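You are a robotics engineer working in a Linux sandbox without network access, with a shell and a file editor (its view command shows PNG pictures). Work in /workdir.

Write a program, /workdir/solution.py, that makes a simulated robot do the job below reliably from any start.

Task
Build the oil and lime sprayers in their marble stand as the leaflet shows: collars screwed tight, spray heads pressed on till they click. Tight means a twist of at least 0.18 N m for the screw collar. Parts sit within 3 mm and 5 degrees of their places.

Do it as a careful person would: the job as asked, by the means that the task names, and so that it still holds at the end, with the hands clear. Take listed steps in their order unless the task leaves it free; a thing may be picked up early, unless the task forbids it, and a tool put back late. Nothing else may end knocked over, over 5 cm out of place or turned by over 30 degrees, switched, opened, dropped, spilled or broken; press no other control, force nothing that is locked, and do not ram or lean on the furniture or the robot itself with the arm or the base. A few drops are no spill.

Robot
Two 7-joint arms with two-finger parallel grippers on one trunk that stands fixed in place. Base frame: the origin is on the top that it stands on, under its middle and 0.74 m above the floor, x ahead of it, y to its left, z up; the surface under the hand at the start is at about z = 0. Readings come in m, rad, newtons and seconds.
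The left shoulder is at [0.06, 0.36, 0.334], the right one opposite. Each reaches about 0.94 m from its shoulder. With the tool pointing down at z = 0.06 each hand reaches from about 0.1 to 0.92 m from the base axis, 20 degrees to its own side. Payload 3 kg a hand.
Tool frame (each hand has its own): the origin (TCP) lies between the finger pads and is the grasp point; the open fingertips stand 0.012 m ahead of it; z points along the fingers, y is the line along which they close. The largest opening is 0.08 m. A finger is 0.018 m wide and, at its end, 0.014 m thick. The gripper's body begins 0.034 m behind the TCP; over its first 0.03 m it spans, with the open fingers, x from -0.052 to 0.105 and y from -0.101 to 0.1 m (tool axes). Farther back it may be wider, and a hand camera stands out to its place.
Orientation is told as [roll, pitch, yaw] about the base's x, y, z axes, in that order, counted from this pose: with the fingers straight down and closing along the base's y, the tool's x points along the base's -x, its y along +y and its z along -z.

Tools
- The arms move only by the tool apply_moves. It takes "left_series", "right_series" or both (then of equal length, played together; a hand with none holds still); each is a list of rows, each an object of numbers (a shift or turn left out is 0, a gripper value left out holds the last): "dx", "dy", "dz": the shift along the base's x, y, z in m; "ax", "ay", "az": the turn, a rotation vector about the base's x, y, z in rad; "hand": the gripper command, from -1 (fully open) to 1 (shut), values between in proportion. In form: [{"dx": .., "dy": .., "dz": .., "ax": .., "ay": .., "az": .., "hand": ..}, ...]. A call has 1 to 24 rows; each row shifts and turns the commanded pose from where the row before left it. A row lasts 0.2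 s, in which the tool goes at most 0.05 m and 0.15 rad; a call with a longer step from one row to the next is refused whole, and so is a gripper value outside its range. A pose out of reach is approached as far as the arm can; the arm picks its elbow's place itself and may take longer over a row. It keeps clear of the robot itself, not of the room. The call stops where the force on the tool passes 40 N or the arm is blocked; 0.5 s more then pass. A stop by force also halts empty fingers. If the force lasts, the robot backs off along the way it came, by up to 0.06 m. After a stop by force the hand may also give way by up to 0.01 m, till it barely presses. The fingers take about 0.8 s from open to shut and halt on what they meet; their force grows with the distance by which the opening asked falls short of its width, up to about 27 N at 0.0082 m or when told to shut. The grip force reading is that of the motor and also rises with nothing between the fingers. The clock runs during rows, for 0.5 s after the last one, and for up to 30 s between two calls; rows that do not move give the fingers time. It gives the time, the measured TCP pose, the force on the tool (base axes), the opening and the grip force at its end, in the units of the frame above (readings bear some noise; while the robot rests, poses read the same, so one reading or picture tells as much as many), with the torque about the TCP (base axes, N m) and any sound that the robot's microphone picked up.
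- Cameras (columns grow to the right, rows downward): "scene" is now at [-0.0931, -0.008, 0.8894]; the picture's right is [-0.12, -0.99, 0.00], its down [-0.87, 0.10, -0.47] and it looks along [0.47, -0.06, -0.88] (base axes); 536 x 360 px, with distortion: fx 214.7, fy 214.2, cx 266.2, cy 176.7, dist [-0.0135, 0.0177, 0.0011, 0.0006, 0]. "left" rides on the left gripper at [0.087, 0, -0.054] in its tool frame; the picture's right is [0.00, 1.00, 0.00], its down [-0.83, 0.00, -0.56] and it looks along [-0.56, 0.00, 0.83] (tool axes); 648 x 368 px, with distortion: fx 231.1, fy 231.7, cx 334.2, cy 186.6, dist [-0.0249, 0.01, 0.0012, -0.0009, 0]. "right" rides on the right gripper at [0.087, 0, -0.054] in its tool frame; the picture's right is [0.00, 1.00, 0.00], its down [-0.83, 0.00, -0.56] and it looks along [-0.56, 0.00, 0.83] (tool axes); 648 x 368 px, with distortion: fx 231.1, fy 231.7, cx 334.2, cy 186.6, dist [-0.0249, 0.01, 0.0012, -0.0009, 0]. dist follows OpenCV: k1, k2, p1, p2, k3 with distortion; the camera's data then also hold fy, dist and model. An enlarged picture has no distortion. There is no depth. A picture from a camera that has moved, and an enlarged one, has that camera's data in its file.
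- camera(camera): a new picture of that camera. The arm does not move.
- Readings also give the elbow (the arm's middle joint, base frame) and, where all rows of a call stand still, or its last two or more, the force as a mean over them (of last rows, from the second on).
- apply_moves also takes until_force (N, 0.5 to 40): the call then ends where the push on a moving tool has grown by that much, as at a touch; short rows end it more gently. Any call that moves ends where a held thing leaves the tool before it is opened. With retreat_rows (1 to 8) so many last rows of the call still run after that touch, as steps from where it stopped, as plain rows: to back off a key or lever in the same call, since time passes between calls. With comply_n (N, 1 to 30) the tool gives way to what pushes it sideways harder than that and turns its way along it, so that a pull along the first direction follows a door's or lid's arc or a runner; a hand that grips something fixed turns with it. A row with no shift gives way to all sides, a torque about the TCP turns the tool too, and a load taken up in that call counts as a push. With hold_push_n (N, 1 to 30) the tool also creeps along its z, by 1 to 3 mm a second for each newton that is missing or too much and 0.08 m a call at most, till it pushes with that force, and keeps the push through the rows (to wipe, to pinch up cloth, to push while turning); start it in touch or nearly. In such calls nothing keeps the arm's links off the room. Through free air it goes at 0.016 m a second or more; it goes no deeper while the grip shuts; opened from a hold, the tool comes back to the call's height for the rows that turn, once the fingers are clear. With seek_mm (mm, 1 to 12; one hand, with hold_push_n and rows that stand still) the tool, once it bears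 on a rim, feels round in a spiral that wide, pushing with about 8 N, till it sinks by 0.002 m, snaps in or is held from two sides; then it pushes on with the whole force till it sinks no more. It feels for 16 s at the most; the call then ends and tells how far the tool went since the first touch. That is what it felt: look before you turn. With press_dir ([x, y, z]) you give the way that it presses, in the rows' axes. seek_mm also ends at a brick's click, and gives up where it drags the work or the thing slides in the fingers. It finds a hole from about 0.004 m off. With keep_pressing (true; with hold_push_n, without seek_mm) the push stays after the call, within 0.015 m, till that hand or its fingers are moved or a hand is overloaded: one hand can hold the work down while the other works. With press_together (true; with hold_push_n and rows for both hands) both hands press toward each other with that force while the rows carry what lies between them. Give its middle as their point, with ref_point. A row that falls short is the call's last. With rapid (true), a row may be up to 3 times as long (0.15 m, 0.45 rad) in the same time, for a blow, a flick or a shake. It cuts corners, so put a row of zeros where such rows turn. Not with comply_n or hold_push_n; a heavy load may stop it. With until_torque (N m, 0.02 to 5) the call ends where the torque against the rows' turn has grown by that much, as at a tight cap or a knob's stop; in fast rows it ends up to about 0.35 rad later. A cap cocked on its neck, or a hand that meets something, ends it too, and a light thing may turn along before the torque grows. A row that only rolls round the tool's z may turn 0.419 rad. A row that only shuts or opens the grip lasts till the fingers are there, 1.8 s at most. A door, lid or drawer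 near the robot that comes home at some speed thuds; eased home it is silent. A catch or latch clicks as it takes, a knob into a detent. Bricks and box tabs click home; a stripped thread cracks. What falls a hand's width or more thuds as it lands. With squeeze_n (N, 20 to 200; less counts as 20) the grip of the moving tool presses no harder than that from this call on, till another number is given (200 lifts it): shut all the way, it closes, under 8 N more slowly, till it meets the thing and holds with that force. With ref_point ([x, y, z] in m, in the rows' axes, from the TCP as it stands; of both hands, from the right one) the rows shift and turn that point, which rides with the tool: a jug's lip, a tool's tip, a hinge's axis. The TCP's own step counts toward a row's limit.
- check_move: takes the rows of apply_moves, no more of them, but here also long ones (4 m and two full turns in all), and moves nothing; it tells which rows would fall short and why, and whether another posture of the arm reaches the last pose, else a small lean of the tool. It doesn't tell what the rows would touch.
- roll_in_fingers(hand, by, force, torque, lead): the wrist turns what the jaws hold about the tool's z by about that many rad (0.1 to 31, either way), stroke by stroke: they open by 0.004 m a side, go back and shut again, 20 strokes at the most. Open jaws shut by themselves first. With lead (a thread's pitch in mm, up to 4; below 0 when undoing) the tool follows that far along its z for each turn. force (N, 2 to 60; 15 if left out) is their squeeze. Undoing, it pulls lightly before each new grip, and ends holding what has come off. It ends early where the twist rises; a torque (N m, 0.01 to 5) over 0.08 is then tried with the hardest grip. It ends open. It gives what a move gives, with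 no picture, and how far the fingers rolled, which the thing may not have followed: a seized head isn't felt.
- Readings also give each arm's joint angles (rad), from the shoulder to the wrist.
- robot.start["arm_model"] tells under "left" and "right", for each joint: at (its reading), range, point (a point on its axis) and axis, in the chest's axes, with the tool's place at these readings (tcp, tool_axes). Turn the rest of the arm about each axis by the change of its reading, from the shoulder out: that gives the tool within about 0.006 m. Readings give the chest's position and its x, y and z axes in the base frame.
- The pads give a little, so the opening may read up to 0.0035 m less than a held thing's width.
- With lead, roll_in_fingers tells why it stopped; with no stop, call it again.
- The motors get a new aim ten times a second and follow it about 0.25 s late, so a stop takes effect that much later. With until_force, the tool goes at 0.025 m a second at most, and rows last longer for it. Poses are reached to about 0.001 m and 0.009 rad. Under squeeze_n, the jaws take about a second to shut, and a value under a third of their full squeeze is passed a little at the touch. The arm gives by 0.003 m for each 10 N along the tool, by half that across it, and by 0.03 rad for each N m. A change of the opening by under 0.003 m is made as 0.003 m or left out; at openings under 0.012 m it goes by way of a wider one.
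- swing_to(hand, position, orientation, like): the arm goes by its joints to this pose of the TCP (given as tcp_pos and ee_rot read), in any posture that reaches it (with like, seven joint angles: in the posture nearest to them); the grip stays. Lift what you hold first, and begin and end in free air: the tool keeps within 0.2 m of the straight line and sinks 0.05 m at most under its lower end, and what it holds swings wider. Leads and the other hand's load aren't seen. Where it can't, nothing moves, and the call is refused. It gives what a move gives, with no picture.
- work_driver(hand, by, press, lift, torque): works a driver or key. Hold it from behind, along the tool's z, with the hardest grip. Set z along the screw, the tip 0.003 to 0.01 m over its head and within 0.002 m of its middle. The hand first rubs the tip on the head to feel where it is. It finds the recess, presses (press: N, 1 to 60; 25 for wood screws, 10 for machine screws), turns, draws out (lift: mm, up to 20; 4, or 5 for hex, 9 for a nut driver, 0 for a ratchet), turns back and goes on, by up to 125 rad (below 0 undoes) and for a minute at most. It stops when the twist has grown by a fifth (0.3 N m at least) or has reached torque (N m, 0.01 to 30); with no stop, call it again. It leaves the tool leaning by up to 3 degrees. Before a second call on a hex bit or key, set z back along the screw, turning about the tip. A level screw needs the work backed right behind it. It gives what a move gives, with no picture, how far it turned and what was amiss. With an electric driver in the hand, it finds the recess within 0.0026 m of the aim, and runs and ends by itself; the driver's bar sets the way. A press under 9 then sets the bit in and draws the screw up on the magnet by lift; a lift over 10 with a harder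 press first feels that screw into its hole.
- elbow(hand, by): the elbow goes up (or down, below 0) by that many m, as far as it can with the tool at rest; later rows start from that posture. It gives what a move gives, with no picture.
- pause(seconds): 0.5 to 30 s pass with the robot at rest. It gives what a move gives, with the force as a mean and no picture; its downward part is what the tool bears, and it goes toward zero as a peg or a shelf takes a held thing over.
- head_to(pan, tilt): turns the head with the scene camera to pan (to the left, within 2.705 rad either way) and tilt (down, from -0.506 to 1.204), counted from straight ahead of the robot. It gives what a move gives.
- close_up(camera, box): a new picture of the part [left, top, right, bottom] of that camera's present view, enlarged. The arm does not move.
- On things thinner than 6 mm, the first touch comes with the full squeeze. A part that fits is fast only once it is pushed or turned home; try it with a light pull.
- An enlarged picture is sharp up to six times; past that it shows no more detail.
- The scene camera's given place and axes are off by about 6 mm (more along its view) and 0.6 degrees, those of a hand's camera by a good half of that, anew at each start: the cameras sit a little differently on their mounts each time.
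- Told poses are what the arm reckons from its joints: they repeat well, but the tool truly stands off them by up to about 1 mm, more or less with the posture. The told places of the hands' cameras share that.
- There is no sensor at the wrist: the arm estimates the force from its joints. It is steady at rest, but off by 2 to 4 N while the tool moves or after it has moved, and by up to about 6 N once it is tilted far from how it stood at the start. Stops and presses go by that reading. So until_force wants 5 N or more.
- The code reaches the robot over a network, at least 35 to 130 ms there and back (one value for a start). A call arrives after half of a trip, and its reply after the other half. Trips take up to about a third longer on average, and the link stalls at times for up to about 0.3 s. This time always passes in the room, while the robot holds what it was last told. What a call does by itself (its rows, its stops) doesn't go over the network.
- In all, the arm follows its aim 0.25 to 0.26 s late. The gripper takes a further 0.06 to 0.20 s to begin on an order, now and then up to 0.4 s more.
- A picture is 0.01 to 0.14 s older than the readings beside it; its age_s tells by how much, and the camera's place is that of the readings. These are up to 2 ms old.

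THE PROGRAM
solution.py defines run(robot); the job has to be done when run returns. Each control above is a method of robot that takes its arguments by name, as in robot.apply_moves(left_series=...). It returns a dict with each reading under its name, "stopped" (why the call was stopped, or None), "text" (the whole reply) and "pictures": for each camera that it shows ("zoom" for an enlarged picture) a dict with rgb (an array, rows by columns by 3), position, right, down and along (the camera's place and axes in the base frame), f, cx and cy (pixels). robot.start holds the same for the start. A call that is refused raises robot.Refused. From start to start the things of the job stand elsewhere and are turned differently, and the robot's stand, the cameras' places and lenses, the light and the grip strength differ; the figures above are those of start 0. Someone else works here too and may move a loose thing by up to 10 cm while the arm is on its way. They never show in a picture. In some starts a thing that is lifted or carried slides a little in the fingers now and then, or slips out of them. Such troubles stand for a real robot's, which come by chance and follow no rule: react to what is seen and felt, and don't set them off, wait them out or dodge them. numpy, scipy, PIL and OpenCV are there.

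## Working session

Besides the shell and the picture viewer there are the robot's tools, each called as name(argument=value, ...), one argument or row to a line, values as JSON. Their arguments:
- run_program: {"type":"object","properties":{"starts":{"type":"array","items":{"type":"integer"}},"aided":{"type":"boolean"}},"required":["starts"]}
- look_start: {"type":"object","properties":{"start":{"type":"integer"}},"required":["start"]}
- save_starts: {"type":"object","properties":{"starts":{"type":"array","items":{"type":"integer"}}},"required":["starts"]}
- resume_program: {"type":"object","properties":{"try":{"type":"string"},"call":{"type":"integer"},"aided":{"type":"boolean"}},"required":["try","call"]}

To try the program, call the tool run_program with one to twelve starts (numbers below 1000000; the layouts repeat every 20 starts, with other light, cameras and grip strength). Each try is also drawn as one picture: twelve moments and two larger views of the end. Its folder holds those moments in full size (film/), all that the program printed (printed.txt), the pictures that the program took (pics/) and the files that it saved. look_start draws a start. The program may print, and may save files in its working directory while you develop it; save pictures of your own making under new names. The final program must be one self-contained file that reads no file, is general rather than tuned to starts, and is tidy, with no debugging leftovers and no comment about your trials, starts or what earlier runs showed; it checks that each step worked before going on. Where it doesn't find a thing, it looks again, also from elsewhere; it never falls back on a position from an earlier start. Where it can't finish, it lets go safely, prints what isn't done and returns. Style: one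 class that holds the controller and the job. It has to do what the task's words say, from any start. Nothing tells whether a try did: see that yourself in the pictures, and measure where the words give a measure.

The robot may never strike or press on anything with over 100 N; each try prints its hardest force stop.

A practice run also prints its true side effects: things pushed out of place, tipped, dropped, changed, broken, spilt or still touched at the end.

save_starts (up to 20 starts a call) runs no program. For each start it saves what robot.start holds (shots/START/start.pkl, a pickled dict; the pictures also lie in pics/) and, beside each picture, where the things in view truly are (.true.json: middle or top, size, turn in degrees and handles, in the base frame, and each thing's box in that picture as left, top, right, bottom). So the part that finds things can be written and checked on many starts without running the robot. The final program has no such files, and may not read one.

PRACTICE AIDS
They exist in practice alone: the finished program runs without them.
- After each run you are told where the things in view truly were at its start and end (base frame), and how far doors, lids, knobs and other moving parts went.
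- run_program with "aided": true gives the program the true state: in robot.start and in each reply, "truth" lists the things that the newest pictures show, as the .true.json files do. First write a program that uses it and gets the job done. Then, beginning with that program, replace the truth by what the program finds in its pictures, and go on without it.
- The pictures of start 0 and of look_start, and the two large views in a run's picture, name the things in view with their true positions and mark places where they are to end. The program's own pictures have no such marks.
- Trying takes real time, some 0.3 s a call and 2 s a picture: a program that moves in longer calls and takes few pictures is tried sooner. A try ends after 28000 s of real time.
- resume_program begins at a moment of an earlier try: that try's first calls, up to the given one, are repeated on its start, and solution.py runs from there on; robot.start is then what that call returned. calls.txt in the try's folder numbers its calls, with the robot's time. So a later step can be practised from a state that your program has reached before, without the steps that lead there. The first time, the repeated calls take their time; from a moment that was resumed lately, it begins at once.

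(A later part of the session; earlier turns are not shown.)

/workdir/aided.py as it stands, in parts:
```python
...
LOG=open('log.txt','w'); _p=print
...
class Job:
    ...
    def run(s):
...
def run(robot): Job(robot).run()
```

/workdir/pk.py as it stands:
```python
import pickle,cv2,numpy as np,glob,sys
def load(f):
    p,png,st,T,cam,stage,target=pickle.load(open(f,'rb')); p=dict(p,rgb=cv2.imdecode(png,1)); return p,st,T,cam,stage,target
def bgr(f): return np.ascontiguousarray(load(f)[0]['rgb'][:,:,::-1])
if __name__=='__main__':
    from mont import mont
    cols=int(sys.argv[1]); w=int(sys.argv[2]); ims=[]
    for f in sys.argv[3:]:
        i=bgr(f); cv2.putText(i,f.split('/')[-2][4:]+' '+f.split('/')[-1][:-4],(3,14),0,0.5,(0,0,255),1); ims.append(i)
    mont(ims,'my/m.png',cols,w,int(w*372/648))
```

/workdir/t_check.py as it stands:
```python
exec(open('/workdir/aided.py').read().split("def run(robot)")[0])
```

run_program(
  starts=[7,8,9,10,11,12,13,14,15,16,17,18],
  aided=true,
)

```text
start 7: the program crashed; ended at 356 s after 164 calls; force stops 0; side effects: none; picture: runs/018_start7/film.png
truly, at the start (base frame, m): marble stand middle [0.343, -0.036, 0.015], turned 77.0 degrees; oil sprayer bottle middle [0.365, 0.22, 0.056], turned -90.0 degrees; spray pump middle [0.372, -0.216, 0.074], turned -89.0 degrees; lime juice bottle middle [0.365, 0.13, 0.056], turned -90.0 degrees; spray pump middle [0.372, -0.288, 0.074], turned -89.0 degrees; screw collar middle [0.282, -0.213, 0.012], turned -89.0 degrees; screw collar middle [0.282, -0.293, 0.012], turned -89.0 degrees; pump holder middle [0.372, -0.252, 0.056], turned -89.0 degrees; orange napkin middle [0.464, -0.475, 0.019], its own corners [[0.526, -0.44, 0.018],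 [0.559, -0.561, 0.021], [0.444, -0.595, 0.001], [0.387, -0.37, 0.001]], 38% lying open; sprayer leaflet middle [0.564, -0.048, 0.133], turned -94.0 degrees; black tray middle [0.327, -0.253, 0.007], turned -89.0 degrees; grey tray middle [0.325, 0.175, 0.007], turned -90.0 degrees
truly, at the end (base frame, m): marble stand middle [0.339, -0.034, 0.015], turned 70.0 degrees; oil sprayer bottle middle [0.326, -0.069, 0.06], turned -19.0 degrees; spray pump middle [0.326, -0.069, 0.079], turned -110.0 degrees; lime juice bottle middle [0.351, 0.001, 0.06], turned -108.0 degrees; spray pump middle [0.351, 0.0, 0.079], turned -107.0 degrees; screw collar middle [0.326, -0.069, 0.109], turned 180.0 degrees; yellow spray head middle [0.277, 0.135, 0.013], turned -90.0 degrees; screw collar middle [0.351, 0.001, 0.109], turned -53.0 degrees; green spray head middle [0.277, 0.215, 0.013], turned -90.0 degrees; sprayer leaflet middle [0.564, -0.048, 0.133], turned -94.0 degrees; grey tray middle [0.325, 0.175, 0.007], turned -90.0 degrees; pump holder middle [0.372, -0.252, 0.056], turned -89.0 degrees; black tray middle [0.327, -0.253, 0.007], turned -89.0 degrees
!! SEAT lime juice bottle 0.017799999999999996
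!! SEAT screw collar1 0.0052000000000000084
Traceback (most recent call last):
  File "solution.py", line 193, in run
    def run(robot): Job(robot).run()
                    ~~~~~~~~~~~~~~^^
  File "solution.py", line 191, in run
    if not s.do(kind,n,i): return
           ~~~~^^^^^^^^^^
  File "solution.py", line 181, in do
    s.jaws(h,K['w']+0.012); s.held=None; s.T[name]=dict(s.T[name],centre=[q[0],q[1],K['seat']+K['h']/2-(0.009 if kind=='collar' else 0)],yaw=np.degrees(b),fresh=1); s.shift(h,0.19-s.pos(h)[2],0.03); s.look(h,'done_'+kind,q+[0,0,0.11],0.045)
                                                                                                                                                                                                       ~~~~~~^^^^^^^^^^^^^^^^^^^^^^^^^^^^^^^^^^^
  File "solution.py", line 85, in look
    s.note(r['truth']); s.n+=1
    ~~~~~~^^^^^^^^^^^^
  File "solution.py", line 32, in note
    if np.linalg.norm(d)>0.0035 or abs(wrap(t.get('yaw',0)-s.T[n].get('yaw',0),360))>6 and 'collar' not in n: print('!! MOVED',s.now['clock'],s.stage,n,s.T[n]['centre'],d,s.T[n].get('yaw'),t.get('yaw'),t.get('tilt'))
                                                                                                              ~~~~~^^^^^^^^^^^^^^^^^^^^^^^^^^^^^^^^^^^^^^^^^^^^^^^^^^^^^^^^^^^^^^^^^^^^^^^^^^^^^^^^^^^^^^^^^^^^^^^^^^^^^
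  File "solution.py", line 14, in print
    if str(a[0]).startswith('!!') and 'over' not in a and 'near' not in a: _p(*a)
                                      ^^^^^^^^^^^^^^^
ValueError: The truth value of an array with more than one element is ambiguous. Use a.any() or a.all()

start 8: the program ran to its end; ended at 393 s after 221 calls; force stops 0; side effects: none; picture: runs/018_start8/film.png
truly, at the start (base frame, m): marble stand middle [0.352, 0.016, 0.015], turned -74.0 degrees; oil sprayer bottle middle [0.365, 0.27, 0.056], turned -90.0 degrees; spray pump middle [0.372, -0.152, 0.074], turned -91.0 degrees; lime juice bottle middle [0.365, 0.18, 0.056], turned -90.0 degrees; spray pump middle [0.37, -0.224, 0.074], turned -91.0 degrees; screw collar middle [0.282, -0.145, 0.012], turned -91.0 degrees; yellow spray head middle [0.277, 0.185, 0.013], turned -90.0 degrees; screw collar middle [0.28, -0.225, 0.012], turned -91.0 degrees; green spray head middle [0.277, 0.265, 0.013], turned -90.0 degrees; pump holder middle [0.371, -0.188, 0.056], turned -91.0 degrees; sprayer leaflet middle [0.574, 0.094, 0.133], turned -87.0 degrees; black tray middle [0.326, -0.186, 0.007], turned -91.0 degrees; orange napkin middle [0.464, -0.425, 0.019], its own corners [[0.526, -0.39, 0.018], [0.559, -0.511, 0.021], [0.444, -0.545, 0.001], [0.387, -0.32, 0.001]], 38% lying open; grey tray middle [0.325, 0.225, 0.007], turned -90.0 degrees
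truly, at the end (base frame, m): marble stand middle [0.352, 0.016, 0.015], turned -74.0 degrees; oil sprayer bottle middle [0.341, 0.052, 0.06], turned -163.0 degrees; spray pump middle [0.342, 0.052, 0.079], turned -73.0 degrees; lime juice bottle middle [0.362, -0.019, 0.06], turned 16.0 degrees; spray pump middle [0.362, -0.019, 0.079], turned -71.0 degrees; screw collar middle [0.341, 0.052, 0.109], turned -146.0 degrees; yellow spray head middle [0.342, 0.052, 0.139], turned -74.0 degrees; screw collar middle [0.362, -0.019, 0.109], turned -160.0 degrees; green spray head middle [0.362, -0.019, 0.139], turned -74.0 degrees

start 9: the program crashed; ended at 391 s after 169 calls; force stops 0; side effects: none; picture: runs/018_start9/film.png
truly, at the start (base frame, m): marble stand middle [0.371, -0.003, 0.015], turned 68.0 degrees; oil sprayer bottle middle [0.361, 0.256, 0.056], turned -88.0 degrees; spray pump middle [0.37, -0.169, 0.074], turned -90.0 degrees; lime juice bottle middle [0.364, 0.166, 0.056], turned -88.0 degrees; spray pump middle [0.37, -0.241, 0.074], turned -90.0 degrees; screw collar middle [0.28, -0.165, 0.012], turned -90.0 degrees; yellow spray head middle [0.275, 0.168, 0.013], turned -88.0 degrees; screw collar middle [0.28, -0.245, 0.012], turned -90.0 degrees; green spray head middle [0.273, 0.248, 0.013], turned -88.0 degrees; sprayer leaflet middle [0.564, -0.004, 0.133], turned -88.0 degrees; pump holder middle [0.37, -0.205, 0.056], turned -90.0 degrees; orange napkin middle [0.464, -0.425, 0.019], its own corners [[0.526, -0.39, 0.018], [0.559, -0.511, 0.021], [0.444, -0.545, 0.001], [0.387, -0.32, 0.001]], 38% lying open; black tray middle [0.325, -0.205, 0.007], turned -90.0 degrees; grey tray middle [0.322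, 0.21, 0.007], turned -88.0 degrees
truly, at the end (base frame, m): marble stand middle [0.371, -0.003, 0.015], turned 68.0 degrees; oil sprayer bottle middle [0.357, -0.037, 0.06], turned -21.0 degrees; spray pump middle [0.357, -0.038, 0.079], turned -143.0 degrees; lime juice bottle middle [0.385, 0.032, 0.06], turned -21.0 degrees; spray pump middle [0.386, 0.032, 0.079], turned 158.0 degrees; screw collar middle [0.357, -0.037, 0.109], turned -5.0 degrees; yellow spray head middle [0.275, 0.168, 0.013], turned -88.0 degrees; screw collar middle [0.385, 0.032, 0.109], turned -32.0 degrees; green spray head middle [0.273, 0.248, 0.013], turned -88.0 degrees; sprayer leaflet middle [0.564, -0.004, 0.133], turned -88.0 degrees; grey tray middle [0.322, 0.21, 0.007], turned -88.0 degrees; pump holder middle [0.37, -0.205, 0.056], turned -90.0 degrees; black tray middle [0.325, -0.205, 0.007], turned -90.0 degrees
!! SEAT lime juice bottle 0.0016000000000000042
!! SEAT screw collar0 0.005500000000000003
!! SEAT screw collar1 0.005799999999999998
Traceback (most recent call last):
  File "solution.py", line 193, in run
    def run(robot): Job(robot).run()
                    ~~~~~~~~~~~~~~^^
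  File "solution.py", line 191, in run
    if not s.do(kind,n,i): return
           ~~~~^^^^^^^^^^
  File "solution.py", line 181, in do
    s.jaws(h,K['w']+0.012); s.held=None; s.T[name]=dict(s.T[name],centre=[q[0],q[1],K['seat']+K['h']/2-(0.009 if kind=='collar' else 0)],yaw=np.degrees(b),fresh=1); s.shift(h,0.19-s.pos(h)[2],0.03); s.look(h,'done_'+kind,q+[0,0,0.11],0.045)
                                                                                                                                                                                                       ~~~~~~^^^^^^^^^^^^^^^^^^^^^^^^^^^^^^^^^^^
  File "solution.py", line 85, in look
    s.note(r['truth']); s.n+=1
    ~~~~~~^^^^^^^^^^^^
  File "solution.py", line 32, in note
    if np.linalg.norm(d)>0.0035 or abs(wrap(t.get('yaw',0)-s.T[n].get('yaw',0),360))>6 and 'collar' not in n: print('!! MOVED',s.now['clock'],s.stage,n,s.T[n]['centre'],d,s.T[n].get('yaw'),t.get('yaw'),t.get('tilt'))
                                                                                                              ~~~~~^^^^^^^^^^^^^^^^^^^^^^^^^^^^^^^^^^^^^^^^^^^^^^^^^^^^^^^^^^^^^^^^^^^^^^^^^^^^^^^^^^^^^^^^^^^^^^^^^^^^^
  File "solution.py", line 14, in print
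    if str(a[0]).startswith('!!') and 'over' not in a and 'near' not in a: _p(*a)
                                      ^^^^^^^^^^^^^^^
ValueError: The truth value of an array with more than one element is ambiguous. Use a.any() or a.all()

start 10: the program crashed; ended at 216 s after 128 calls; force stops 0; side effects: none; picture: runs/018_start10/film.png
truly, at the start (base frame, m): marble stand middle [0.297, 0.01, 0.015], turned 136.0 degrees; oil sprayer bottle middle [0.364, 0.261, 0.056], turned -95.0 degrees; spray pump middle [0.371, -0.152, 0.074], turned -92.0 degrees; lime juice bottle middle [0.356, 0.171, 0.056], turned -95.0 degrees; spray pump middle [0.368, -0.224, 0.074], turned -92.0 degrees; screw collar middle [0.281, -0.144, 0.012], turned -92.0 degrees; yellow spray head middle [0.269, 0.183, 0.013], turned -95.0 degrees; screw collar middle [0.278, -0.224, 0.012], turned -92.0 degrees; green spray head middle [0.276, 0.263, 0.013], turned -95.0 degrees; sprayer leaflet middle [0.566, -0.017, 0.133], turned -89.0 degrees; grey tray middle [0.32, 0.219, 0.007], turned -95.0 degrees; orange napkin middle [0.464, -0.425, 0.019], its own corners [[0.526, -0.39, 0.018], [0.559, -0.511, 0.021], [0.444, -0.545, 0.001], [0.387, -0.32, 0.001]], 38% lying open; pump holder middle [0.369, -0.188, 0.056], turned -92.0 degrees; black tray middle [0.324, -0.186, 0.007], turned -92.0 degrees
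truly, at the end (base frame, m): marble stand middle [0.298, 0.013, 0.015], turned 130.0 degrees; oil sprayer bottle middle [0.322, -0.015, 0.06], turned -139.0 degrees; spray pump middle [0.322, -0.015, 0.079], turned -49.0 degrees; lime juice bottle middle [0.274, 0.041, 0.06], turned 41.0 degrees; spray pump middle [0.274, 0.041, 0.079], turned -48.0 degrees; screw collar middle [0.322, -0.015, 0.109], turned -173.0 degrees; yellow spray head middle [0.269, 0.183, 0.013], turned -95.0 degrees; screw collar middle [0.278, -0.224, 0.012], turned -92.0 degrees; green spray head middle [0.276, 0.263, 0.013], turned -95.0 degrees; pump holder middle [0.369, -0.188, 0.056], turned -92.0 degrees; black tray middle [0.324, -0.186, 0.007], turned -92.0 degrees; sprayer leaflet middle [0.566, -0.017, 0.133], turned -89.0 degrees; grey tray middle [0.32, 0.219, 0.007], turned -95.0 degrees
Traceback (most recent call last):
  File "solution.py", line 193, in run
    def run(robot): Job(robot).run()
                    ~~~~~~~~~~~~~~^^
  File "solution.py", line 191, in run
    if not s.do(kind,n,i): return
           ~~~~^^^^^^^^^^
  File "solution.py", line 181, in do
    s.jaws(h,K['w']+0.012); s.held=None; s.T[name]=dict(s.T[name],centre=[q[0],q[1],K['seat']+K['h']/2-(0.009 if kind=='collar' else 0)],yaw=np.degrees(b),fresh=1); s.shift(h,0.19-s.pos(h)[2],0.03); s.look(h,'done_'+kind,q+[0,0,0.11],0.045)
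                                                                                                                                                                                                       ~~~~~~^^^^^^^^^^^^^^^^^^^^^^^^^^^^^^^^^^^
  File "solution.py", line 85, in look
    s.note(r['truth']); s.n+=1
    ~~~~~~^^^^^^^^^^^^
  File "solution.py", line 32, in note
    if np.linalg.norm(d)>0.0035 or abs(wrap(t.get('yaw',0)-s.T[n].get('yaw',0),360))>6 and 'collar' not in n: print('!! MOVED',s.now['clock'],s.stage,n,s.T[n]['centre'],d,s.T[n].get('yaw'),t.get('yaw'),t.get('tilt'))
                                                                                                              ~~~~~^^^^^^^^^^^^^^^^^^^^^^^^^^^^^^^^^^^^^^^^^^^^^^^^^^^^^^^^^^^^^^^^^^^^^^^^^^^^^^^^^^^^^^^^^^^^^^^^^^^^^
  File "solution.py", line 14, in print
    if str(a[0]).startswith('!!') and 'over' not in a and 'near' not in a: _p(*a)
                                      ^^^^^^^^^^^^^^^
ValueError: The truth value of an array with more than one element is ambiguous. Use a.any() or a.all()

start 11: the program ran to its end; ended at 387 s after 223 calls; force stops 0; side effects: none; picture: runs/018_start11/film.png
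truly, at the start (base frame, m): marble stand middle [0.355, 0.049, 0.015], turned -19.0 degrees; oil sprayer bottle middle [0.365, 0.27, 0.056], turned -90.0 degrees; spray pump middle [0.366, -0.169, 0.074], turned -91.0 degrees; lime juice bottle middle [0.365, 0.18, 0.056], turned -90.0 degrees; spray pump middle [0.365, -0.241, 0.074], turned -91.0 degrees; screw collar middle [0.276, -0.163, 0.012], turned -91.0 degrees; yellow spray head middle [0.277, 0.185, 0.013], turned -90.0 degrees; screw collar middle [0.275, -0.243, 0.012], turned -91.0 degrees; green spray head middle [0.277, 0.265, 0.013], turned -90.0 degrees; pump holder middle [0.365, -0.205, 0.056], turned -91.0 degrees; sprayer leaflet middle [0.577, 0.005, 0.133], turned -96.0 degrees; black tray middle [0.32, -0.204, 0.007], turned -91.0 degrees; orange napkin middle [0.464, -0.425, 0.019], its own corners [[0.526, -0.39, 0.018], [0.559, -0.511, 0.021], [0.444, -0.545, 0.001], [0.387, -0.32, 0.001]], 38% lying open; grey tray middle [0.325, 0.225, 0.007], turned -90.0 degrees
truly, at the end (base frame, m): marble stand middle [0.355, 0.049, 0.015], turned -20.0 degrees; oil sprayer bottle middle [0.32, 0.061, 0.06], turned -108.0 degrees; spray pump middle [0.32, 0.061, 0.079], turned -18.0 degrees; lime juice bottle middle [0.39, 0.037, 0.06], turned -109.0 degrees; spray pump middle [0.389, 0.037, 0.079], turned 157.0 degrees; screw collar middle [0.32, 0.061, 0.109], turned -93.0 degrees; yellow spray head middle [0.32, 0.061, 0.139], turned -19.0 degrees; screw collar middle [0.39, 0.037, 0.109], turned -141.0 degrees; green spray head middle [0.389, 0.037, 0.139], turned -20.0 degrees

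start 12: the program ran to its end; ended at 421 s after 228 calls; force stops 0; side effects: none; picture: runs/018_start12/film.png
truly, at the start (base frame, m): marble stand middle [0.314, -0.088, 0.015], turned 52.0 degrees; oil sprayer bottle middle [0.365, 0.17, 0.056], turned -90.0 degrees; spray pump middle [0.363, -0.265, 0.074], turned -92.0 degrees; lime juice bottle middle [0.365, 0.08, 0.056], turned -90.0 degrees; spray pump middle [0.36, -0.337, 0.074], turned -92.0 degrees; screw collar middle [0.273, -0.257, 0.012], turned -92.0 degrees; yellow spray head middle [0.277, 0.085, 0.013], turned -90.0 degrees; screw collar middle [0.27, -0.337, 0.012], turned -92.0 degrees; green spray head middle [0.277, 0.165, 0.013], turned -90.0 degrees; sprayer leaflet middle [0.559, -0.018, 0.133], turned -92.0 degrees; orange napkin middle [0.464, -0.525, 0.019], its own corners [[0.526, -0.49, 0.018], [0.559, -0.611, 0.021], [0.444, -0.645, 0.001], [0.387, -0.42, 0.001]], 38% lying open; pump holder middle [0.361, -0.301, 0.056], turned -92.0 degrees; grey tray middle [0.325, 0.125, 0.007], turned -90.0 degrees; black tray middle [0.317, -0.299, 0.007], turned -92.0 degrees
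truly, at the end (base frame, m): marble stand middle [0.314, -0.088, 0.015], turned 51.0 degrees; oil sprayer bottle middle [0.291, -0.117, 0.06], turned -38.0 degrees; spray pump middle [0.29, -0.117, 0.079], turned -128.0 degrees; lime juice bottle middle [0.337, -0.059, 0.06], turned -127.0 degrees; spray pump middle [0.337, -0.059, 0.079], turned -129.0 degrees; screw collar middle [0.291, -0.117, 0.109], turned 158.0 degrees; yellow spray head middle [0.29, -0.117, 0.139], turned 51.0 degrees; screw collar middle [0.337, -0.059, 0.109], turned -161.0 degrees; green spray head middle [0.337, -0.059, 0.139], turned 51.0 degrees

start 13: the program ran to its end; ended at 401 s after 224 calls; force stops 0; side effects: none; picture: runs/018_start13/film.png
truly, at the start (base frame, m): marble stand middle [0.27, 0.07, 0.015], turned 167.0 degrees; oil sprayer bottle middle [0.315, 0.32, 0.056], turned -90.0 degrees; spray pump middle [0.317, -0.111, 0.074], turned -94.0 degrees; lime juice bottle middle [0.315, 0.23, 0.056], turned -90.0 degrees; spray pump middle [0.312, -0.183, 0.074], turned -94.0 degrees; screw collar middle [0.228, -0.101, 0.012], turned -94.0 degrees; yellow spray head middle [0.227, 0.235, 0.013], turned -90.0 degrees; screw collar middle [0.222, -0.18, 0.012], turned -94.0 degrees; green spray head middle [0.227, 0.315, 0.013], turned -90.0 degrees; sprayer leaflet middle [0.524, 0.064, 0.133], turned -86.0 degrees; pump holder middle [0.315, -0.147, 0.056], turned -94.0 degrees; orange napkin middle [0.414, -0.375, 0.019], its own corners [[0.476, -0.34, 0.018], [0.509, -0.461, 0.021], [0.394, -0.495, 0.001], [0.337, -0.27, 0.001]], 38% lying open; grey tray middle [0.275, 0.275, 0.007], turned -90.0 degrees; black tray middle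 [0.27, -0.144, 0.007], turned -94.0 degrees
truly, at the end (base frame, m): marble stand middle [0.269, 0.07, 0.015], turned 167.0 degrees; oil sprayer bottle middle [0.305, 0.061, 0.06], turned -102.0 degrees; spray pump middle [0.305, 0.061, 0.079], turned -10.0 degrees; lime juice bottle middle [0.233, 0.079, 0.06], turned -103.0 degrees; spray pump middle [0.233, 0.079, 0.079], turned 164.0 degrees; screw collar middle [0.305, 0.061, 0.109], turned -87.0 degrees; yellow spray head middle [0.305, 0.061, 0.139], turned 167.0 degrees; screw collar middle [0.233, 0.079, 0.109], turned -136.0 degrees; green spray head middle [0.233, 0.079, 0.139], turned 167.0 degrees

start 14: the program crashed; ended at 45 s after 42 calls; force stops 0; side effects: spray lime is still touched; picture: runs/018_start14/film.png
truly, at the start (base frame, m): marble stand middle [0.36, 0.036, 0.015], turned -173.0 degrees; oil sprayer bottle middle [0.361, 0.261, 0.056], turned -92.0 degrees; spray pump middle [0.364, -0.151, 0.074], turned -93.0 degrees; lime juice bottle middle [0.357, 0.171, 0.056], turned -92.0 degrees; spray pump middle [0.36, -0.223, 0.074], turned -93.0 degrees; screw collar middle [0.274, -0.142, 0.012], turned -93.0 degrees; yellow spray head middle [0.269, 0.18, 0.013], turned -92.0 degrees; screw collar middle [0.27, -0.221, 0.012], turned -93.0 degrees; green spray head middle [0.272, 0.26, 0.013], turned -92.0 degrees; sprayer leaflet middle [0.572, -0.031, 0.133], turned -92.0 degrees; pump holder middle [0.362, -0.187, 0.056], turned -93.0 degrees; grey tray middle [0.319, 0.218, 0.007], turned -92.0 degrees; black tray middle [0.317, -0.184, 0.007], turned -93.0 degrees
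truly, at the end (base frame, m): marble stand middle [0.36, 0.036, 0.015], turned -173.0 degrees; oil sprayer bottle middle [0.396, 0.042, 0.06], turned -83.0 degrees; spray pump middle [0.364, -0.151, 0.074], turned -93.0 degrees; lime juice bottle middle [0.357, 0.171, 0.217], turned -92.0 degrees; spray pump middle [0.36, -0.223, 0.074], turned -93.0 degrees; screw collar middle [0.274, -0.142, 0.012], turned -93.0 degrees; yellow spray head middle [0.269, 0.18, 0.013], turned -92.0 degrees; screw collar middle [0.27, -0.221, 0.012], turned -93.0 degrees; green spray head middle [0.272, 0.26, 0.013], turned -92.0 degrees; grey tray middle [0.319, 0.218, 0.007], turned -92.0 degrees; sprayer leaflet middle [0.572, -0.031, 0.133], turned -92.0 degrees; pump holder middle [0.362, -0.187, 0.056], turned -93.0 degrees; black tray middle [0.317, -0.184, 0.007], turned -93.0 degrees
Traceback (most recent call last):
  File "solution.py", line 193, in run
    def run(robot): Job(robot).run()
                    ~~~~~~~~~~~~~~^^
  File "solution.py", line 191, in run
    if not s.do(kind,n,i): return
           ~~~~^^^^^^^^^^
  File "solution.py", line 156, in do
    held('lifted'); s.stage='carry'
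    ~~~~^^^^^^^^^^
  File "solution.py", line 155, in held
    def held(tag): s.look(h,'held_'+kind,s.pos(h)-[0,0,box[0]],box[1]); return s.inhand(h,name,tag)
                                                                               ~~~~~~~~^^^^^^^^^^^^
  File "solution.py", line 135, in inhand
    if np.abs(d).max()>0.002 or t['tilt']>1: print('!! INHAND',s.now['clock'],tag,name,d,'tilt',t['tilt'],'yaw',t['yaw'],'w',s.now[h+'_gripper_width'])
                                             ~~~~~^^^^^^^^^^^^^^^^^^^^^^^^^^^^^^^^^^^^^^^^^^^^^^^^^^^^^^^^^^^^^^^^^^^^^^^^^^^^^^^^^^^^^^^^^^^^^^^^^^^^^
  File "solution.py", line 14, in print
    if str(a[0]).startswith('!!') and 'over' not in a and 'near' not in a: _p(*a)
                                      ^^^^^^^^^^^^^^^
ValueError: The truth value of an array with more than one element is ambiguous. Use a.any() or a.all()

start 15: the program ran to its end; ended at 396 s after 223 calls; force stops 0; side effects: none; picture: runs/018_start15/film.png
truly, at the start (base frame, m): marble stand middle [0.358, 0.031, 0.015], turned -128.0 degrees; oil sprayer bottle middle [0.365, 0.27, 0.056], turned -90.0 degrees; spray pump middle [0.357, -0.17, 0.074], turned -90.0 degrees; lime juice bottle middle [0.365, 0.18, 0.056], turned -90.0 degrees; spray pump middle [0.357, -0.242, 0.074], turned -90.0 degrees; screw collar middle [0.267, -0.166, 0.012], turned -90.0 degrees; yellow spray head middle [0.277, 0.185, 0.013], turned -90.0 degrees; screw collar middle [0.267, -0.246, 0.012], turned -90.0 degrees; green spray head middle [0.277, 0.265, 0.013], turned -90.0 degrees; sprayer leaflet middle [0.577, 0.04, 0.133], turned -89.0 degrees; pump holder middle [0.357, -0.206, 0.056], turned -90.0 degrees; orange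 napkin middle [0.464, -0.425, 0.019], its own corners [[0.526, -0.39, 0.018], [0.559, -0.511, 0.021], [0.444, -0.545, 0.001], [0.387, -0.32, 0.001]], 38% lying open; black tray middle [0.312, -0.206, 0.007], turned -90.0 degrees; grey tray middle [0.325, 0.225, 0.007], turned -90.0 degrees
truly, at the end (base frame, m): marble stand middle [0.358, 0.031, 0.015], turned -128.0 degrees; oil sprayer bottle middle [0.38, 0.06, 0.06], turned -36.0 degrees; spray pump middle [0.38, 0.06, 0.079], turned -127.0 degrees; lime juice bottle middle [0.335, 0.001, 0.06], turned -126.0 degrees; spray pump middle [0.335, 0.002, 0.079], turned -126.0 degrees; screw collar middle [0.38, 0.06, 0.109], turned -18.0 degrees; yellow spray head middle [0.38, 0.06, 0.139], turned -128.0 degrees; screw collar middle [0.335, 0.001, 0.109], turned 115.0 degrees; green spray head middle [0.335, 0.002, 0.139], turned -127.0 degrees

start 16: the program crashed; ended at 77 s after 75 calls; force stops 0; side effects: spray pump oil is still touched; picture: runs/018_start16/film.png
truly, at the start (base frame, m): marble stand middle [0.35, -0.099, 0.015], turned 150.0 degrees; oil sprayer bottle middle [0.352, 0.15, 0.056], turned -81.0 degrees; spray pump middle [0.371, -0.269, 0.074], turned -98.0 degrees; lime juice bottle middle [0.367, 0.061, 0.056], turned -81.0 degrees; spray pump middle [0.361, -0.34, 0.074], turned -98.0 degrees; screw collar middle [0.282, -0.253, 0.012], turned -98.0 degrees; yellow spray head middle [0.279, 0.052, 0.013], turned -81.0 degrees; screw collar middle [0.271, -0.332, 0.012], turned -98.0 degrees; green spray head middle [0.266, 0.131, 0.013], turned -81.0 degrees; sprayer leaflet middle [0.578, -0.07, 0.133], turned -87.0 degrees; pump holder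 middle [0.366, -0.304, 0.056], turned -98.0 degrees; black tray middle [0.321, -0.298, 0.007], turned -98.0 degrees; orange napkin middle [0.464, -0.525, 0.019], its own corners [[0.527, -0.49, 0.018], [0.559, -0.611, 0.021], [0.444, -0.645, 0.001], [0.387, -0.42, 0.001]], 38% lying open; grey tray middle [0.32, 0.099, 0.007], turned -81.0 degrees
truly, at the end (base frame, m): marble stand middle [0.35, -0.099, 0.015], turned 150.0 degrees; oil sprayer bottle middle [0.382, -0.118, 0.06], turned -119.0 degrees; spray pump middle [0.383, -0.116, 0.227], turned 151.0 degrees; lime juice bottle middle [0.319, -0.08, 0.06], turned -120.0 degrees; spray pump middle [0.361, -0.34, 0.074], turned -98.0 degrees; screw collar middle [0.282, -0.253, 0.012], turned -98.0 degrees; yellow spray head middle [0.279, 0.052, 0.013], turned -81.0 degrees; screw collar middle [0.271, -0.332, 0.012], turned -98.0 degrees; green spray head middle [0.266, 0.131, 0.013], turned -81.0 degrees; sprayer leaflet middle [0.578, -0.07, 0.133], turned -87.0 degrees; pump holder middle [0.366, -0.304, 0.056], turned -98.0 degrees; black tray middle [0.321, -0.298, 0.007], turned -98.0 degrees; grey tray middle [0.32, 0.099, 0.007], turned -81.0 degrees
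Traceback (most recent call last):
  File "solution.py", line 193, in run
    def run(robot): Job(robot).run()
                    ~~~~~~~~~~~~~~^^
  File "solution.py", line 191, in run
    if not s.do(kind,n,i): return
           ~~~~^^^^^^^^^^
  File "solution.py", line 166, in do
    d=held('near'); d=np.where(np.abs(d)>0.0015,d,0)
  File "solution.py", line 155, in held
    def held(tag): s.look(h,'held_'+kind,s.pos(h)-[0,0,box[0]],box[1]); return s.inhand(h,name,tag)
                                                                               ~~~~~~~~^^^^^^^^^^^^
  File "solution.py", line 135, in inhand
    if np.abs(d).max()>0.002 or t['tilt']>1: print('!! INHAND',s.now['clock'],tag,name,d,'tilt',t['tilt'],'yaw',t['yaw'],'w',s.now[h+'_gripper_width'])
                                             ~~~~~^^^^^^^^^^^^^^^^^^^^^^^^^^^^^^^^^^^^^^^^^^^^^^^^^^^^^^^^^^^^^^^^^^^^^^^^^^^^^^^^^^^^^^^^^^^^^^^^^^^^^
  File "solution.py", line 14, in print
    if str(a[0]).startswith('!!') and 'over' not in a and 'near' not in a: _p(*a)
                                      ^^^^^^^^^^^^^^^
ValueError: The truth value of an array with more than one element is ambiguous. Use a.any() or a.all()

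start 17: the program crashed; ended at 84 s after 78 calls; force stops 0; side effects: none; picture: runs/018_start17/film.png
truly, at the start (base frame, m): marble stand middle [0.294, -0.011, 0.015], turned -169.0 degrees; oil sprayer bottle middle [0.299, 0.22, 0.056], turned -88.0 degrees; spray pump middle [0.32, -0.219, 0.074], turned -90.0 degrees; lime juice bottle middle [0.302, 0.13, 0.056], turned -88.0 degrees; spray pump middle [0.32, -0.291, 0.074], turned -90.0 degrees; screw collar middle [0.23, -0.215, 0.012], turned -90.0 degrees; yellow spray head middle [0.214, 0.132, 0.013], turned -88.0 degrees; screw collar middle [0.23, -0.295, 0.012], turned -90.0 degrees; green spray head middle [0.211, 0.212, 0.013], turned -88.0 degrees; sprayer leaflet middle [0.527, -0.118, 0.133], turned -91.0 degrees; pump holder middle [0.32, -0.255, 0.056], turned -90.0 degrees; orange napkin middle [0.414, -0.475, 0.019], its own corners [[0.476, -0.44, 0.018], [0.509, -0.561, 0.021], [0.394, -0.595, 0.001], [0.337, -0.37, 0.001]], 38% lying open; black tray middle [0.275, -0.255, 0.007], turned -90.0 degrees
truly, at the end (base frame, m): marble stand middle [0.294, -0.011, 0.015], turned -169.0 degrees; oil sprayer bottle middle [0.33, -0.004, 0.06], turned -79.0 degrees; spray pump middle [0.331, -0.004, 0.079], turned -169.0 degrees; lime juice bottle middle [0.257, -0.018, 0.06], turned -79.0 degrees; spray pump middle [0.32, -0.291, 0.074], turned -90.0 degrees; screw collar middle [0.23, -0.215, 0.012], turned -90.0 degrees; yellow spray head middle [0.214, 0.132, 0.013], turned -88.0 degrees; screw collar middle [0.23, -0.295, 0.012], turned -90.0 degrees; green spray head middle [0.211, 0.212, 0.013], turned -88.0 degrees; sprayer leaflet middle [0.527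, -0.118, 0.133], turned -91.0 degrees; grey tray middle [0.26, 0.174, 0.007], turned -88.0 degrees; pump holder middle [0.32, -0.255, 0.056], turned -90.0 degrees; black tray middle [0.275, -0.255, 0.007], turned -90.0 degrees
!! SEAT lime juice bottle 0.018500000000000003
Traceback (most recent call last):
  File "solution.py", line 193, in run
    def run(robot): Job(robot).run()
                    ~~~~~~~~~~~~~~^^
  File "solution.py", line 191, in run
    if not s.do(kind,n,i): return
           ~~~~^^^^^^^^^^
  File "solution.py", line 181, in do
    s.jaws(h,K['w']+0.012); s.held=None; s.T[name]=dict(s.T[name],centre=[q[0],q[1],K['seat']+K['h']/2-(0.009 if kind=='collar' else 0)],yaw=np.degrees(b),fresh=1); s.shift(h,0.19-s.pos(h)[2],0.03); s.look(h,'done_'+kind,q+[0,0,0.11],0.045)
                                                                                                                                                                                                       ~~~~~~^^^^^^^^^^^^^^^^^^^^^^^^^^^^^^^^^^^
  File "solution.py", line 85, in look
    s.note(r['truth']); s.n+=1
    ~~~~~~^^^^^^^^^^^^
  File "solution.py", line 32, in note
    if np.linalg.norm(d)>0.0035 or abs(wrap(t.get('yaw',0)-s.T[n].get('yaw',0),360))>6 and 'collar' not in n: print('!! MOVED',s.now['clock'],s.stage,n,s.T[n]['centre'],d,s.T[n].get('yaw'),t.get('yaw'),t.get('tilt'))
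                                                                                                              ~~~~~^^^^^^^^^^^^^^^^^^^^^^^^^^^^^^^^^^^^^^^^^^^^^^^^^^^^^^^^^^^^^^^^^^^^^^^^^^^^^^^^^^^^^^^^^^^^^^^^^^^^^
  File "solution.py", line 14, in print
    if str(a[0]).startswith('!!') and 'over' not in a and 'near' not in a: _p(*a)
                                      ^^^^^^^^^^^^^^^
ValueError: The truth value of an array with more than one element is ambiguous. Use a.any() or a.all()

start 18: the program ran to its end; ended at 427 s after 217 calls; force stops 0; side effects: none; picture: runs/018_start18/film.png
truly, at the start (base frame, m): marble stand middle [0.226, 0.067, 0.015], turned 31.0 degrees; oil sprayer bottle middle [0.314, 0.304, 0.056], turned -90.0 degrees; spray pump middle [0.323, -0.105, 0.074], turned -93.0 degrees; lime juice bottle middle [0.315, 0.214, 0.056], turned -90.0 degrees; spray pump middle [0.32, -0.177, 0.074], turned -93.0 degrees; screw collar middle [0.234, -0.097, 0.012], turned -93.0 degrees; screw collar middle [0.23, -0.177, 0.012], turned -93.0 degrees; sprayer leaflet middle [0.512, 0.017, 0.133], turned -93.0 degrees; pump holder middle [0.322, -0.141, 0.056], turned -93.0 degrees; grey tray middle [0.275, 0.259, 0.007], turned -90.0 degrees; black tray middle [0.277, -0.139, 0.007], turned -93.0 degrees
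truly, at the end (base frame, m): marble stand middle [0.226, 0.069, 0.015], turned 28.0 degrees; oil sprayer bottle middle [0.193, 0.052, 0.06], turned -61.0 degrees; spray pump middle [0.193, 0.051, 0.079], turned 29.0 degrees; lime juice bottle middle [0.258, 0.087, 0.06], turned -60.0 degrees; spray pump middle [0.258, 0.086, 0.079], turned -149.0 degrees; screw collar middle [0.193, 0.052, 0.109], turned -43.0 degrees; yellow spray head middle [0.193, 0.051, 0.139], turned 29.0 degrees; screw collar middle [0.258, 0.087, 0.109], turned -45.0 degrees; green spray head middle [0.258, 0.086, 0.139], turned 29.0 degrees
!! SEAT screw collar0 0.0032999999999999956
!! SEAT screw collar1 0.004599999999999991
```

```bash
cd /workdir && python3 - <<'E'
s=open('aided.py').read()
s=s.replace("and 'over' not in a and 'near' not in a: _p(*a)","and not any(isinstance(x,str) and x in('over','near') for x in a): _p(*a)")
s=s.replace("def run(robot): Job(robot).run()","""def run(robot):
    try: Job(robot).run()
    except Exception as e:
        import traceback; traceback.print_exc(file=LOG); _p('EXC',repr(e)[:150])""")
open('aided.py','w').write(s)
E
cp aided.py solution.py; grep -h -A3 "SEAT\|seek" runs/018_start{7,9,17,18}/log.txt | cut -c1-260 | head -50; grep -h seek runs/018*/log.txt | cut -c1-200; rm -rf runs/018_start{14,16,17,10}
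```

```text
!! SEAT lime juice bottle 0.017799999999999996
   placed [0.352, 0.001, 0.06] -103.0 0 [0.008, 0.112] stand [0.3513 0.0001 0.    ] 77.0
53.8 spray pump0 left yaw 0.02 -0.23 clear 0.016 0.168
   placed [0.335, -0.073, 0.079] -103.0 0 [0.018, 0.14] stand [ 0.3347 -0.0721  0.    ] 77.0
--
!! SEAT screw collar1 0.0052000000000000084
  msg 316.9 insert ['fingers rolled: 18.85', 'strokes: 7']
  msg 353.5 insert ['fingers rolled: 3.211', 'strokes: 4', 'stopped: the twist at the wrist rose to the torque asked for']
!! MOVED 356.0 insert marble stand [0.343, -0.036, 0.015] [-0.004  0.002  0.   ] 77.0 70.0 0
--
!! SEAT lime juice bottle 0.0016000000000000042
   placed [0.385, 0.031, 0.06] -22.0 0 [0.008, 0.112] stand [0.3849 0.0313 0.    ] 68.0
62.0 spray pump0 right yaw 0.00 -0.38 clear 0.015 0.160
   placed [0.358, -0.038, 0.079] -139.0 0 [0.018, 0.14] stand [ 0.3571 -0.0373  0.    ] 68.0
--
!! SEAT screw collar0 0.005500000000000003
  msg 216.5 insert ['fingers rolled: 18.675', 'strokes: 7']
  msg 253.4 insert ['fingers rolled: 3.211', 'strokes: 4', 'stopped: the twist at the wrist rose to the torque asked for']
   placed [0.357, -0.037, 0.109] -6.0 0 [0.101, 0.117] stand [ 0.3571 -0.0373  0.    ] 68.0
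--
!! SEAT screw collar1 0.005799999999999998
  msg 351.4 insert ['fingers rolled: 20.071', 'strokes: 7']
  msg 388.4 insert ['fingers rolled: 3.229', 'strokes: 4', 'stopped: the twist at the wrist rose to the torque asked for']
!! MOVED 390.6 insert spray pump1 [0.385, 0.031, 0.079] [0.001 0.001 0.   ] -112.0 158.0 0
--
!! SEAT lime juice bottle 0.018500000000000003
   placed [0.262, -0.017, 0.063] -79.0 6 [0.008, 0.117] stand [ 0.2577 -0.0181  0.    ] -169.0
57.5 spray pump0 left yaw 0.00 -1.38 clear 0.015 0.022
!! MOVED 84.2 insert lime juice bottle [0.262, -0.017, 0.063] [-0.005 -0.001 -0.003] -79.0 -79.0 0
--
!! SEAT screw collar0 0.0032999999999999956
  msg 193.6 insert ['fingers rolled: 17.628', 'strokes: 6']
  msg 219.8 insert ['fingers rolled: 1.623', 'strokes: 3', 'stopped: the twist at the wrist rose to the torque asked for']
   placed [0.194, 0.048, 0.109] -41.0 0 [0.101, 0.117] stand [0.1943 0.0489 0.    ] 31.0
--
!! SEAT screw collar1 0.004599999999999991
  msg 306.8 insert ['fingers rolled: 17.977', 'strokes: 6']
  msg 357.2 insert ['fingers rolled: 6.528', 'strokes: 5', 'stopped: the twist at the wrist rose to the torque asked for']
   placed [0.258, 0.086, 0.109] -45.0 0 [0.101, 0.117] stand [0.2587 0.0864 0.    ] 28.0
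```

run_program(
  starts=[14,16,17,10],
  aided=true,
)

```text
start 14: the program ran to its end; ended at 397 s after 220 calls; force stops 0; side effects: none; picture: runs/019_start14/film.png
truly, at the start (base frame, m): marble stand middle [0.36, 0.036, 0.015], turned -173.0 degrees; oil sprayer bottle middle [0.361, 0.261, 0.056], turned -92.0 degrees; spray pump middle [0.364, -0.151, 0.074], turned -93.0 degrees; lime juice bottle middle [0.357, 0.171, 0.056], turned -92.0 degrees; spray pump middle [0.36, -0.223, 0.074], turned -93.0 degrees; screw collar middle [0.274, -0.142, 0.012], turned -93.0 degrees; yellow spray head middle [0.269, 0.18, 0.013], turned -92.0 degrees; screw collar middle [0.27, -0.221, 0.012], turned -93.0 degrees; green spray head middle [0.272, 0.26, 0.013], turned -92.0 degrees; sprayer leaflet middle [0.572, -0.031, 0.133], turned -92.0 degrees; pump holder middle [0.362, -0.187, 0.056], turned -93.0 degrees; grey tray middle [0.319, 0.218, 0.007], turned -92.0 degrees; black tray middle [0.317, -0.184, 0.007], turned -93.0 degrees
truly, at the end (base frame, m): marble stand middle [0.36, 0.037, 0.015], turned -174.0 degrees; oil sprayer bottle middle [0.396, 0.041, 0.06], turned -82.0 degrees; spray pump middle [0.396, 0.04, 0.079], turned 9.0 degrees; lime juice bottle middle [0.323, 0.033, 0.06], turned -83.0 degrees; spray pump middle [0.323, 0.033, 0.079], turned -169.0 degrees; screw collar middle [0.396, 0.041, 0.109], turned -84.0 degrees; yellow spray head middle [0.396, 0.04, 0.139], turned -174.0 degrees; screw collar middle [0.323, 0.033, 0.109], turned -125.0 degrees; green spray head middle [0.323, 0.033, 0.139], turned -177.0 degrees
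!! SEAT lime juice bottle 0.018200000000000008

start 16: the program ran to its end; ended at 407 s after 228 calls; force stops 0; side effects: none; picture: runs/019_start16/film.png
truly, at the start (base frame, m): marble stand middle [0.35, -0.099, 0.015], turned 150.0 degrees; oil sprayer bottle middle [0.352, 0.15, 0.056], turned -81.0 degrees; spray pump middle [0.371, -0.269, 0.074], turned -98.0 degrees; lime juice bottle middle [0.367, 0.061, 0.056], turned -81.0 degrees; spray pump middle [0.361, -0.34, 0.074], turned -98.0 degrees; screw collar middle [0.282, -0.253, 0.012], turned -98.0 degrees; yellow spray head middle [0.279, 0.052, 0.013], turned -81.0 degrees; screw collar middle [0.271, -0.332, 0.012], turned -98.0 degrees; green spray head middle [0.266, 0.131, 0.013], turned -81.0 degrees; sprayer leaflet middle [0.578, -0.07, 0.133], turned -87.0 degrees; pump holder middle [0.366, -0.304, 0.056], turned -98.0 degrees; black tray middle [0.321, -0.298, 0.007], turned -98.0 degrees; orange napkin middle [0.464, -0.525, 0.019], its own corners [[0.527, -0.49, 0.018], [0.559, -0.611, 0.021], [0.444, -0.645, 0.001], [0.387, -0.42, 0.001]], 38% lying open; grey tray middle [0.32, 0.099, 0.007], turned -81.0 degrees
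truly, at the end (base frame, m): marble stand middle [0.35, -0.099, 0.015], turned 149.0 degrees; oil sprayer bottle middle [0.383, -0.118, 0.06], turned -120.0 degrees; spray pump middle [0.382, -0.119, 0.079], turned 151.0 degrees; lime juice bottle middle [0.318, -0.081, 0.06], turned -120.0 degrees; spray pump middle [0.318, -0.081, 0.079], turned 148.0 degrees; screw collar middle [0.383, -0.118, 0.109], turned -105.0 degrees; yellow spray head middle [0.382, -0.119, 0.139], turned 148.0 degrees; screw collar middle [0.318, -0.081, 0.109], turned -165.0 degrees; green spray head middle [0.318, -0.081, 0.139], turned 150.0 degrees
!! MOVED 119.4 approach screw collar0 [0.282, -0.253, 0.012] [-0.019 -0.031  0.   ] -98.0 -102.0 0

start 17: the program ran to its end; ended at 410 s after 229 calls; force stops 0; side effects: none; picture: runs/019_start17/film.png
truly, at the start (base frame, m): marble stand middle [0.294, -0.011, 0.015], turned -169.0 degrees; oil sprayer bottle middle [0.299, 0.22, 0.056], turned -88.0 degrees; spray pump middle [0.32, -0.219, 0.074], turned -90.0 degrees; lime juice bottle middle [0.302, 0.13, 0.056], turned -88.0 degrees; spray pump middle [0.32, -0.291, 0.074], turned -90.0 degrees; screw collar middle [0.23, -0.215, 0.012], turned -90.0 degrees; yellow spray head middle [0.214, 0.132, 0.013], turned -88.0 degrees; screw collar middle [0.23, -0.295, 0.012], turned -90.0 degrees; green spray head middle [0.211, 0.212, 0.013], turned -88.0 degrees; sprayer leaflet middle [0.527, -0.118, 0.133], turned -91.0 degrees; pump holder middle [0.32, -0.255, 0.056], turned -90.0 degrees; orange napkin middle [0.414, -0.475, 0.019], its own corners [[0.476, -0.44, 0.018], [0.509, -0.561, 0.021], [0.394, -0.595, 0.001], [0.337, -0.37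, 0.001]], 38% lying open; black tray middle [0.275, -0.255, 0.007], turned -90.0 degrees
truly, at the end (base frame, m): marble stand middle [0.295, -0.014, 0.015], turned -175.0 degrees; oil sprayer bottle middle [0.332, -0.01, 0.06], turned -85.0 degrees; spray pump middle [0.331, -0.01, 0.079], turned -175.0 degrees; lime juice bottle middle [0.258, -0.017, 0.06], turned -85.0 degrees; spray pump middle [0.258, -0.017, 0.079], turned -175.0 degrees; screw collar middle [0.332, -0.01, 0.109], turned -67.0 degrees; yellow spray head middle [0.331, -0.01, 0.139], turned -175.0 degrees; screw collar middle [0.258, -0.017, 0.109], turned -82.0 degrees; green spray head middle [0.258, -0.017, 0.139], turned -175.0 degrees
!! MOVED 323.8 insert oil sprayer bottle [0.331, -0.004, 0.06] [ 0.001 -0.006  0.   ] -78.0 -84.0 0
!! MOVED 323.8 insert spray pump0 [0.33, -0.004, 0.079] [ 0.001 -0.007  0.   ] -169.0 -174.0 0
!! MOVED 323.8 insert spray pump1 [0.257, -0.018, 0.079] [0. 0. 0.] -168.0 -175.0 0
!! MOVED 323.8 insert screw collar0 [0.331, -0.004, 0.109] [ 0.001 -0.006  0.   ] -61.0 -66.0 0
!! SEAT yellow spray head 0.007499999999999993

start 10: the program ran to its end; ended at 451 s after 234 calls; force stops 0; side effects: none; picture: runs/019_start10/film.png
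truly, at the start (base frame, m): marble stand middle [0.297, 0.01, 0.015], turned 136.0 degrees; oil sprayer bottle middle [0.364, 0.261, 0.056], turned -95.0 degrees; spray pump middle [0.371, -0.152, 0.074], turned -92.0 degrees; lime juice bottle middle [0.356, 0.171, 0.056], turned -95.0 degrees; spray pump middle [0.368, -0.224, 0.074], turned -92.0 degrees; screw collar middle [0.281, -0.144, 0.012], turned -92.0 degrees; yellow spray head middle [0.269, 0.183, 0.013], turned -95.0 degrees; screw collar middle [0.278, -0.224, 0.012], turned -92.0 degrees; green spray head middle [0.276, 0.263, 0.013], turned -95.0 degrees; sprayer leaflet middle [0.566, -0.017, 0.133], turned -89.0 degrees; grey tray middle [0.32, 0.219, 0.007], turned -95.0 degrees; orange napkin middle [0.464, -0.425, 0.019], its own corners [[0.526, -0.39, 0.018], [0.559, -0.511, 0.021], [0.444, -0.545, 0.001], [0.387, -0.32, 0.001]], 38% lying open; pump holder middle [0.369, -0.188, 0.056], turned -92.0 degrees; black tray middle [0.324, -0.186, 0.007], turned -92.0 degrees
truly, at the end (base frame, m): marble stand middle [0.296, 0.011, 0.015], turned 132.0 degrees; oil sprayer bottle middle [0.32, -0.017, 0.06], turned -138.0 degrees; spray pump middle [0.32, -0.017, 0.079], turned -55.0 degrees; lime juice bottle middle [0.271, 0.039, 0.06], turned 41.0 degrees; spray pump middle [0.272, 0.039, 0.079], turned -49.0 degrees; screw collar middle [0.32, -0.017, 0.109], turned -52.0 degrees; yellow spray head middle [0.32, -0.017, 0.139], turned 133.0 degrees; screw collar middle [0.271, 0.039, 0.109], turned 180.0 degrees; green spray head middle [0.272, 0.039, 0.139], turned 132.0 degrees
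!! SEAT screw collar0 0.004000000000000002
!! MOVED 250.7 insert oil sprayer bottle [0.324, -0.015, 0.06] [-0.004 -0.002  0.   ] -134.0 -138.0 0
!! MOVED 250.7 insert spray pump0 [0.324, -0.015, 0.079] [-0.004 -0.002  0.   ] -44.0 -55.0 0
!! SEAT green spray head 0.007900000000000004
```

```bash
cd /workdir && grep -H "INHAND\|seek\|TIGHT\|NO SNAP\|SHORT" runs/019*/log.txt runs/018*/log.txt | cut -c10-230; grep -h -B1 -A2 "seek" runs/019_start17/log.txt | cut -c1-400; grep -A1 "SEAT lime" runs/019_start14/log.txt; cat runs/019_start14/calls.txt | sed -n 1,12p | cut -c1-200
```

```text
start10/log.txt:seek [-0.0003  0.      0.1449] [-0.1, -1.3, 2.2]
start17/log.txt:seek [0.0028 0.0022 0.1463] [-2.1, -1.6, 8.9]
  msg 370.4 insert ['the right tool went since the first touch: [0.0021, 0.0009, 0.0004]']
seek [0.0028 0.0022 0.1463] [-2.1, -1.6, 8.9]
  msg 372.7 insert ['heard: snap']
   placed [0.331, -0.01, 0.139] -175.0 0 [0.13, 0.148] stand [ 0.3319 -0.0108  0.    ] -175.0
!! SEAT lime juice bottle 0.018200000000000008
   placed [0.324, 0.032, 0.06] -83.0 0 [0.008, 0.112] stand [0.3233 0.0315 0.    ] -173.0
1 2.4 s apply_moves
2 5.2 s apply_moves
3 5.2 s close_up
4 5.3 s close_up
5 5.4 s close_up
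6 5.5 s close_up
7 5.5 s check_move
8 10.6 s apply_moves
9 10.7 s camera
10 11.7 s apply_moves
11 11.7 s close_up
12 12.7 s apply_moves
```

```bash
cd /workdir && python3 pk.py 4 430 $(for k in 014_start4 014_start6 019_start10 018_start12; do for n in near_bottle near_pump near_collar near_head; do f=$(ls runs/$k/*$n* 2>/dev/null | head -1); [ -z "$f" ] && f=$(ls runs/014_start5/*$n* | head -1); echo $f; done; done)
```

```text
(no output)
```

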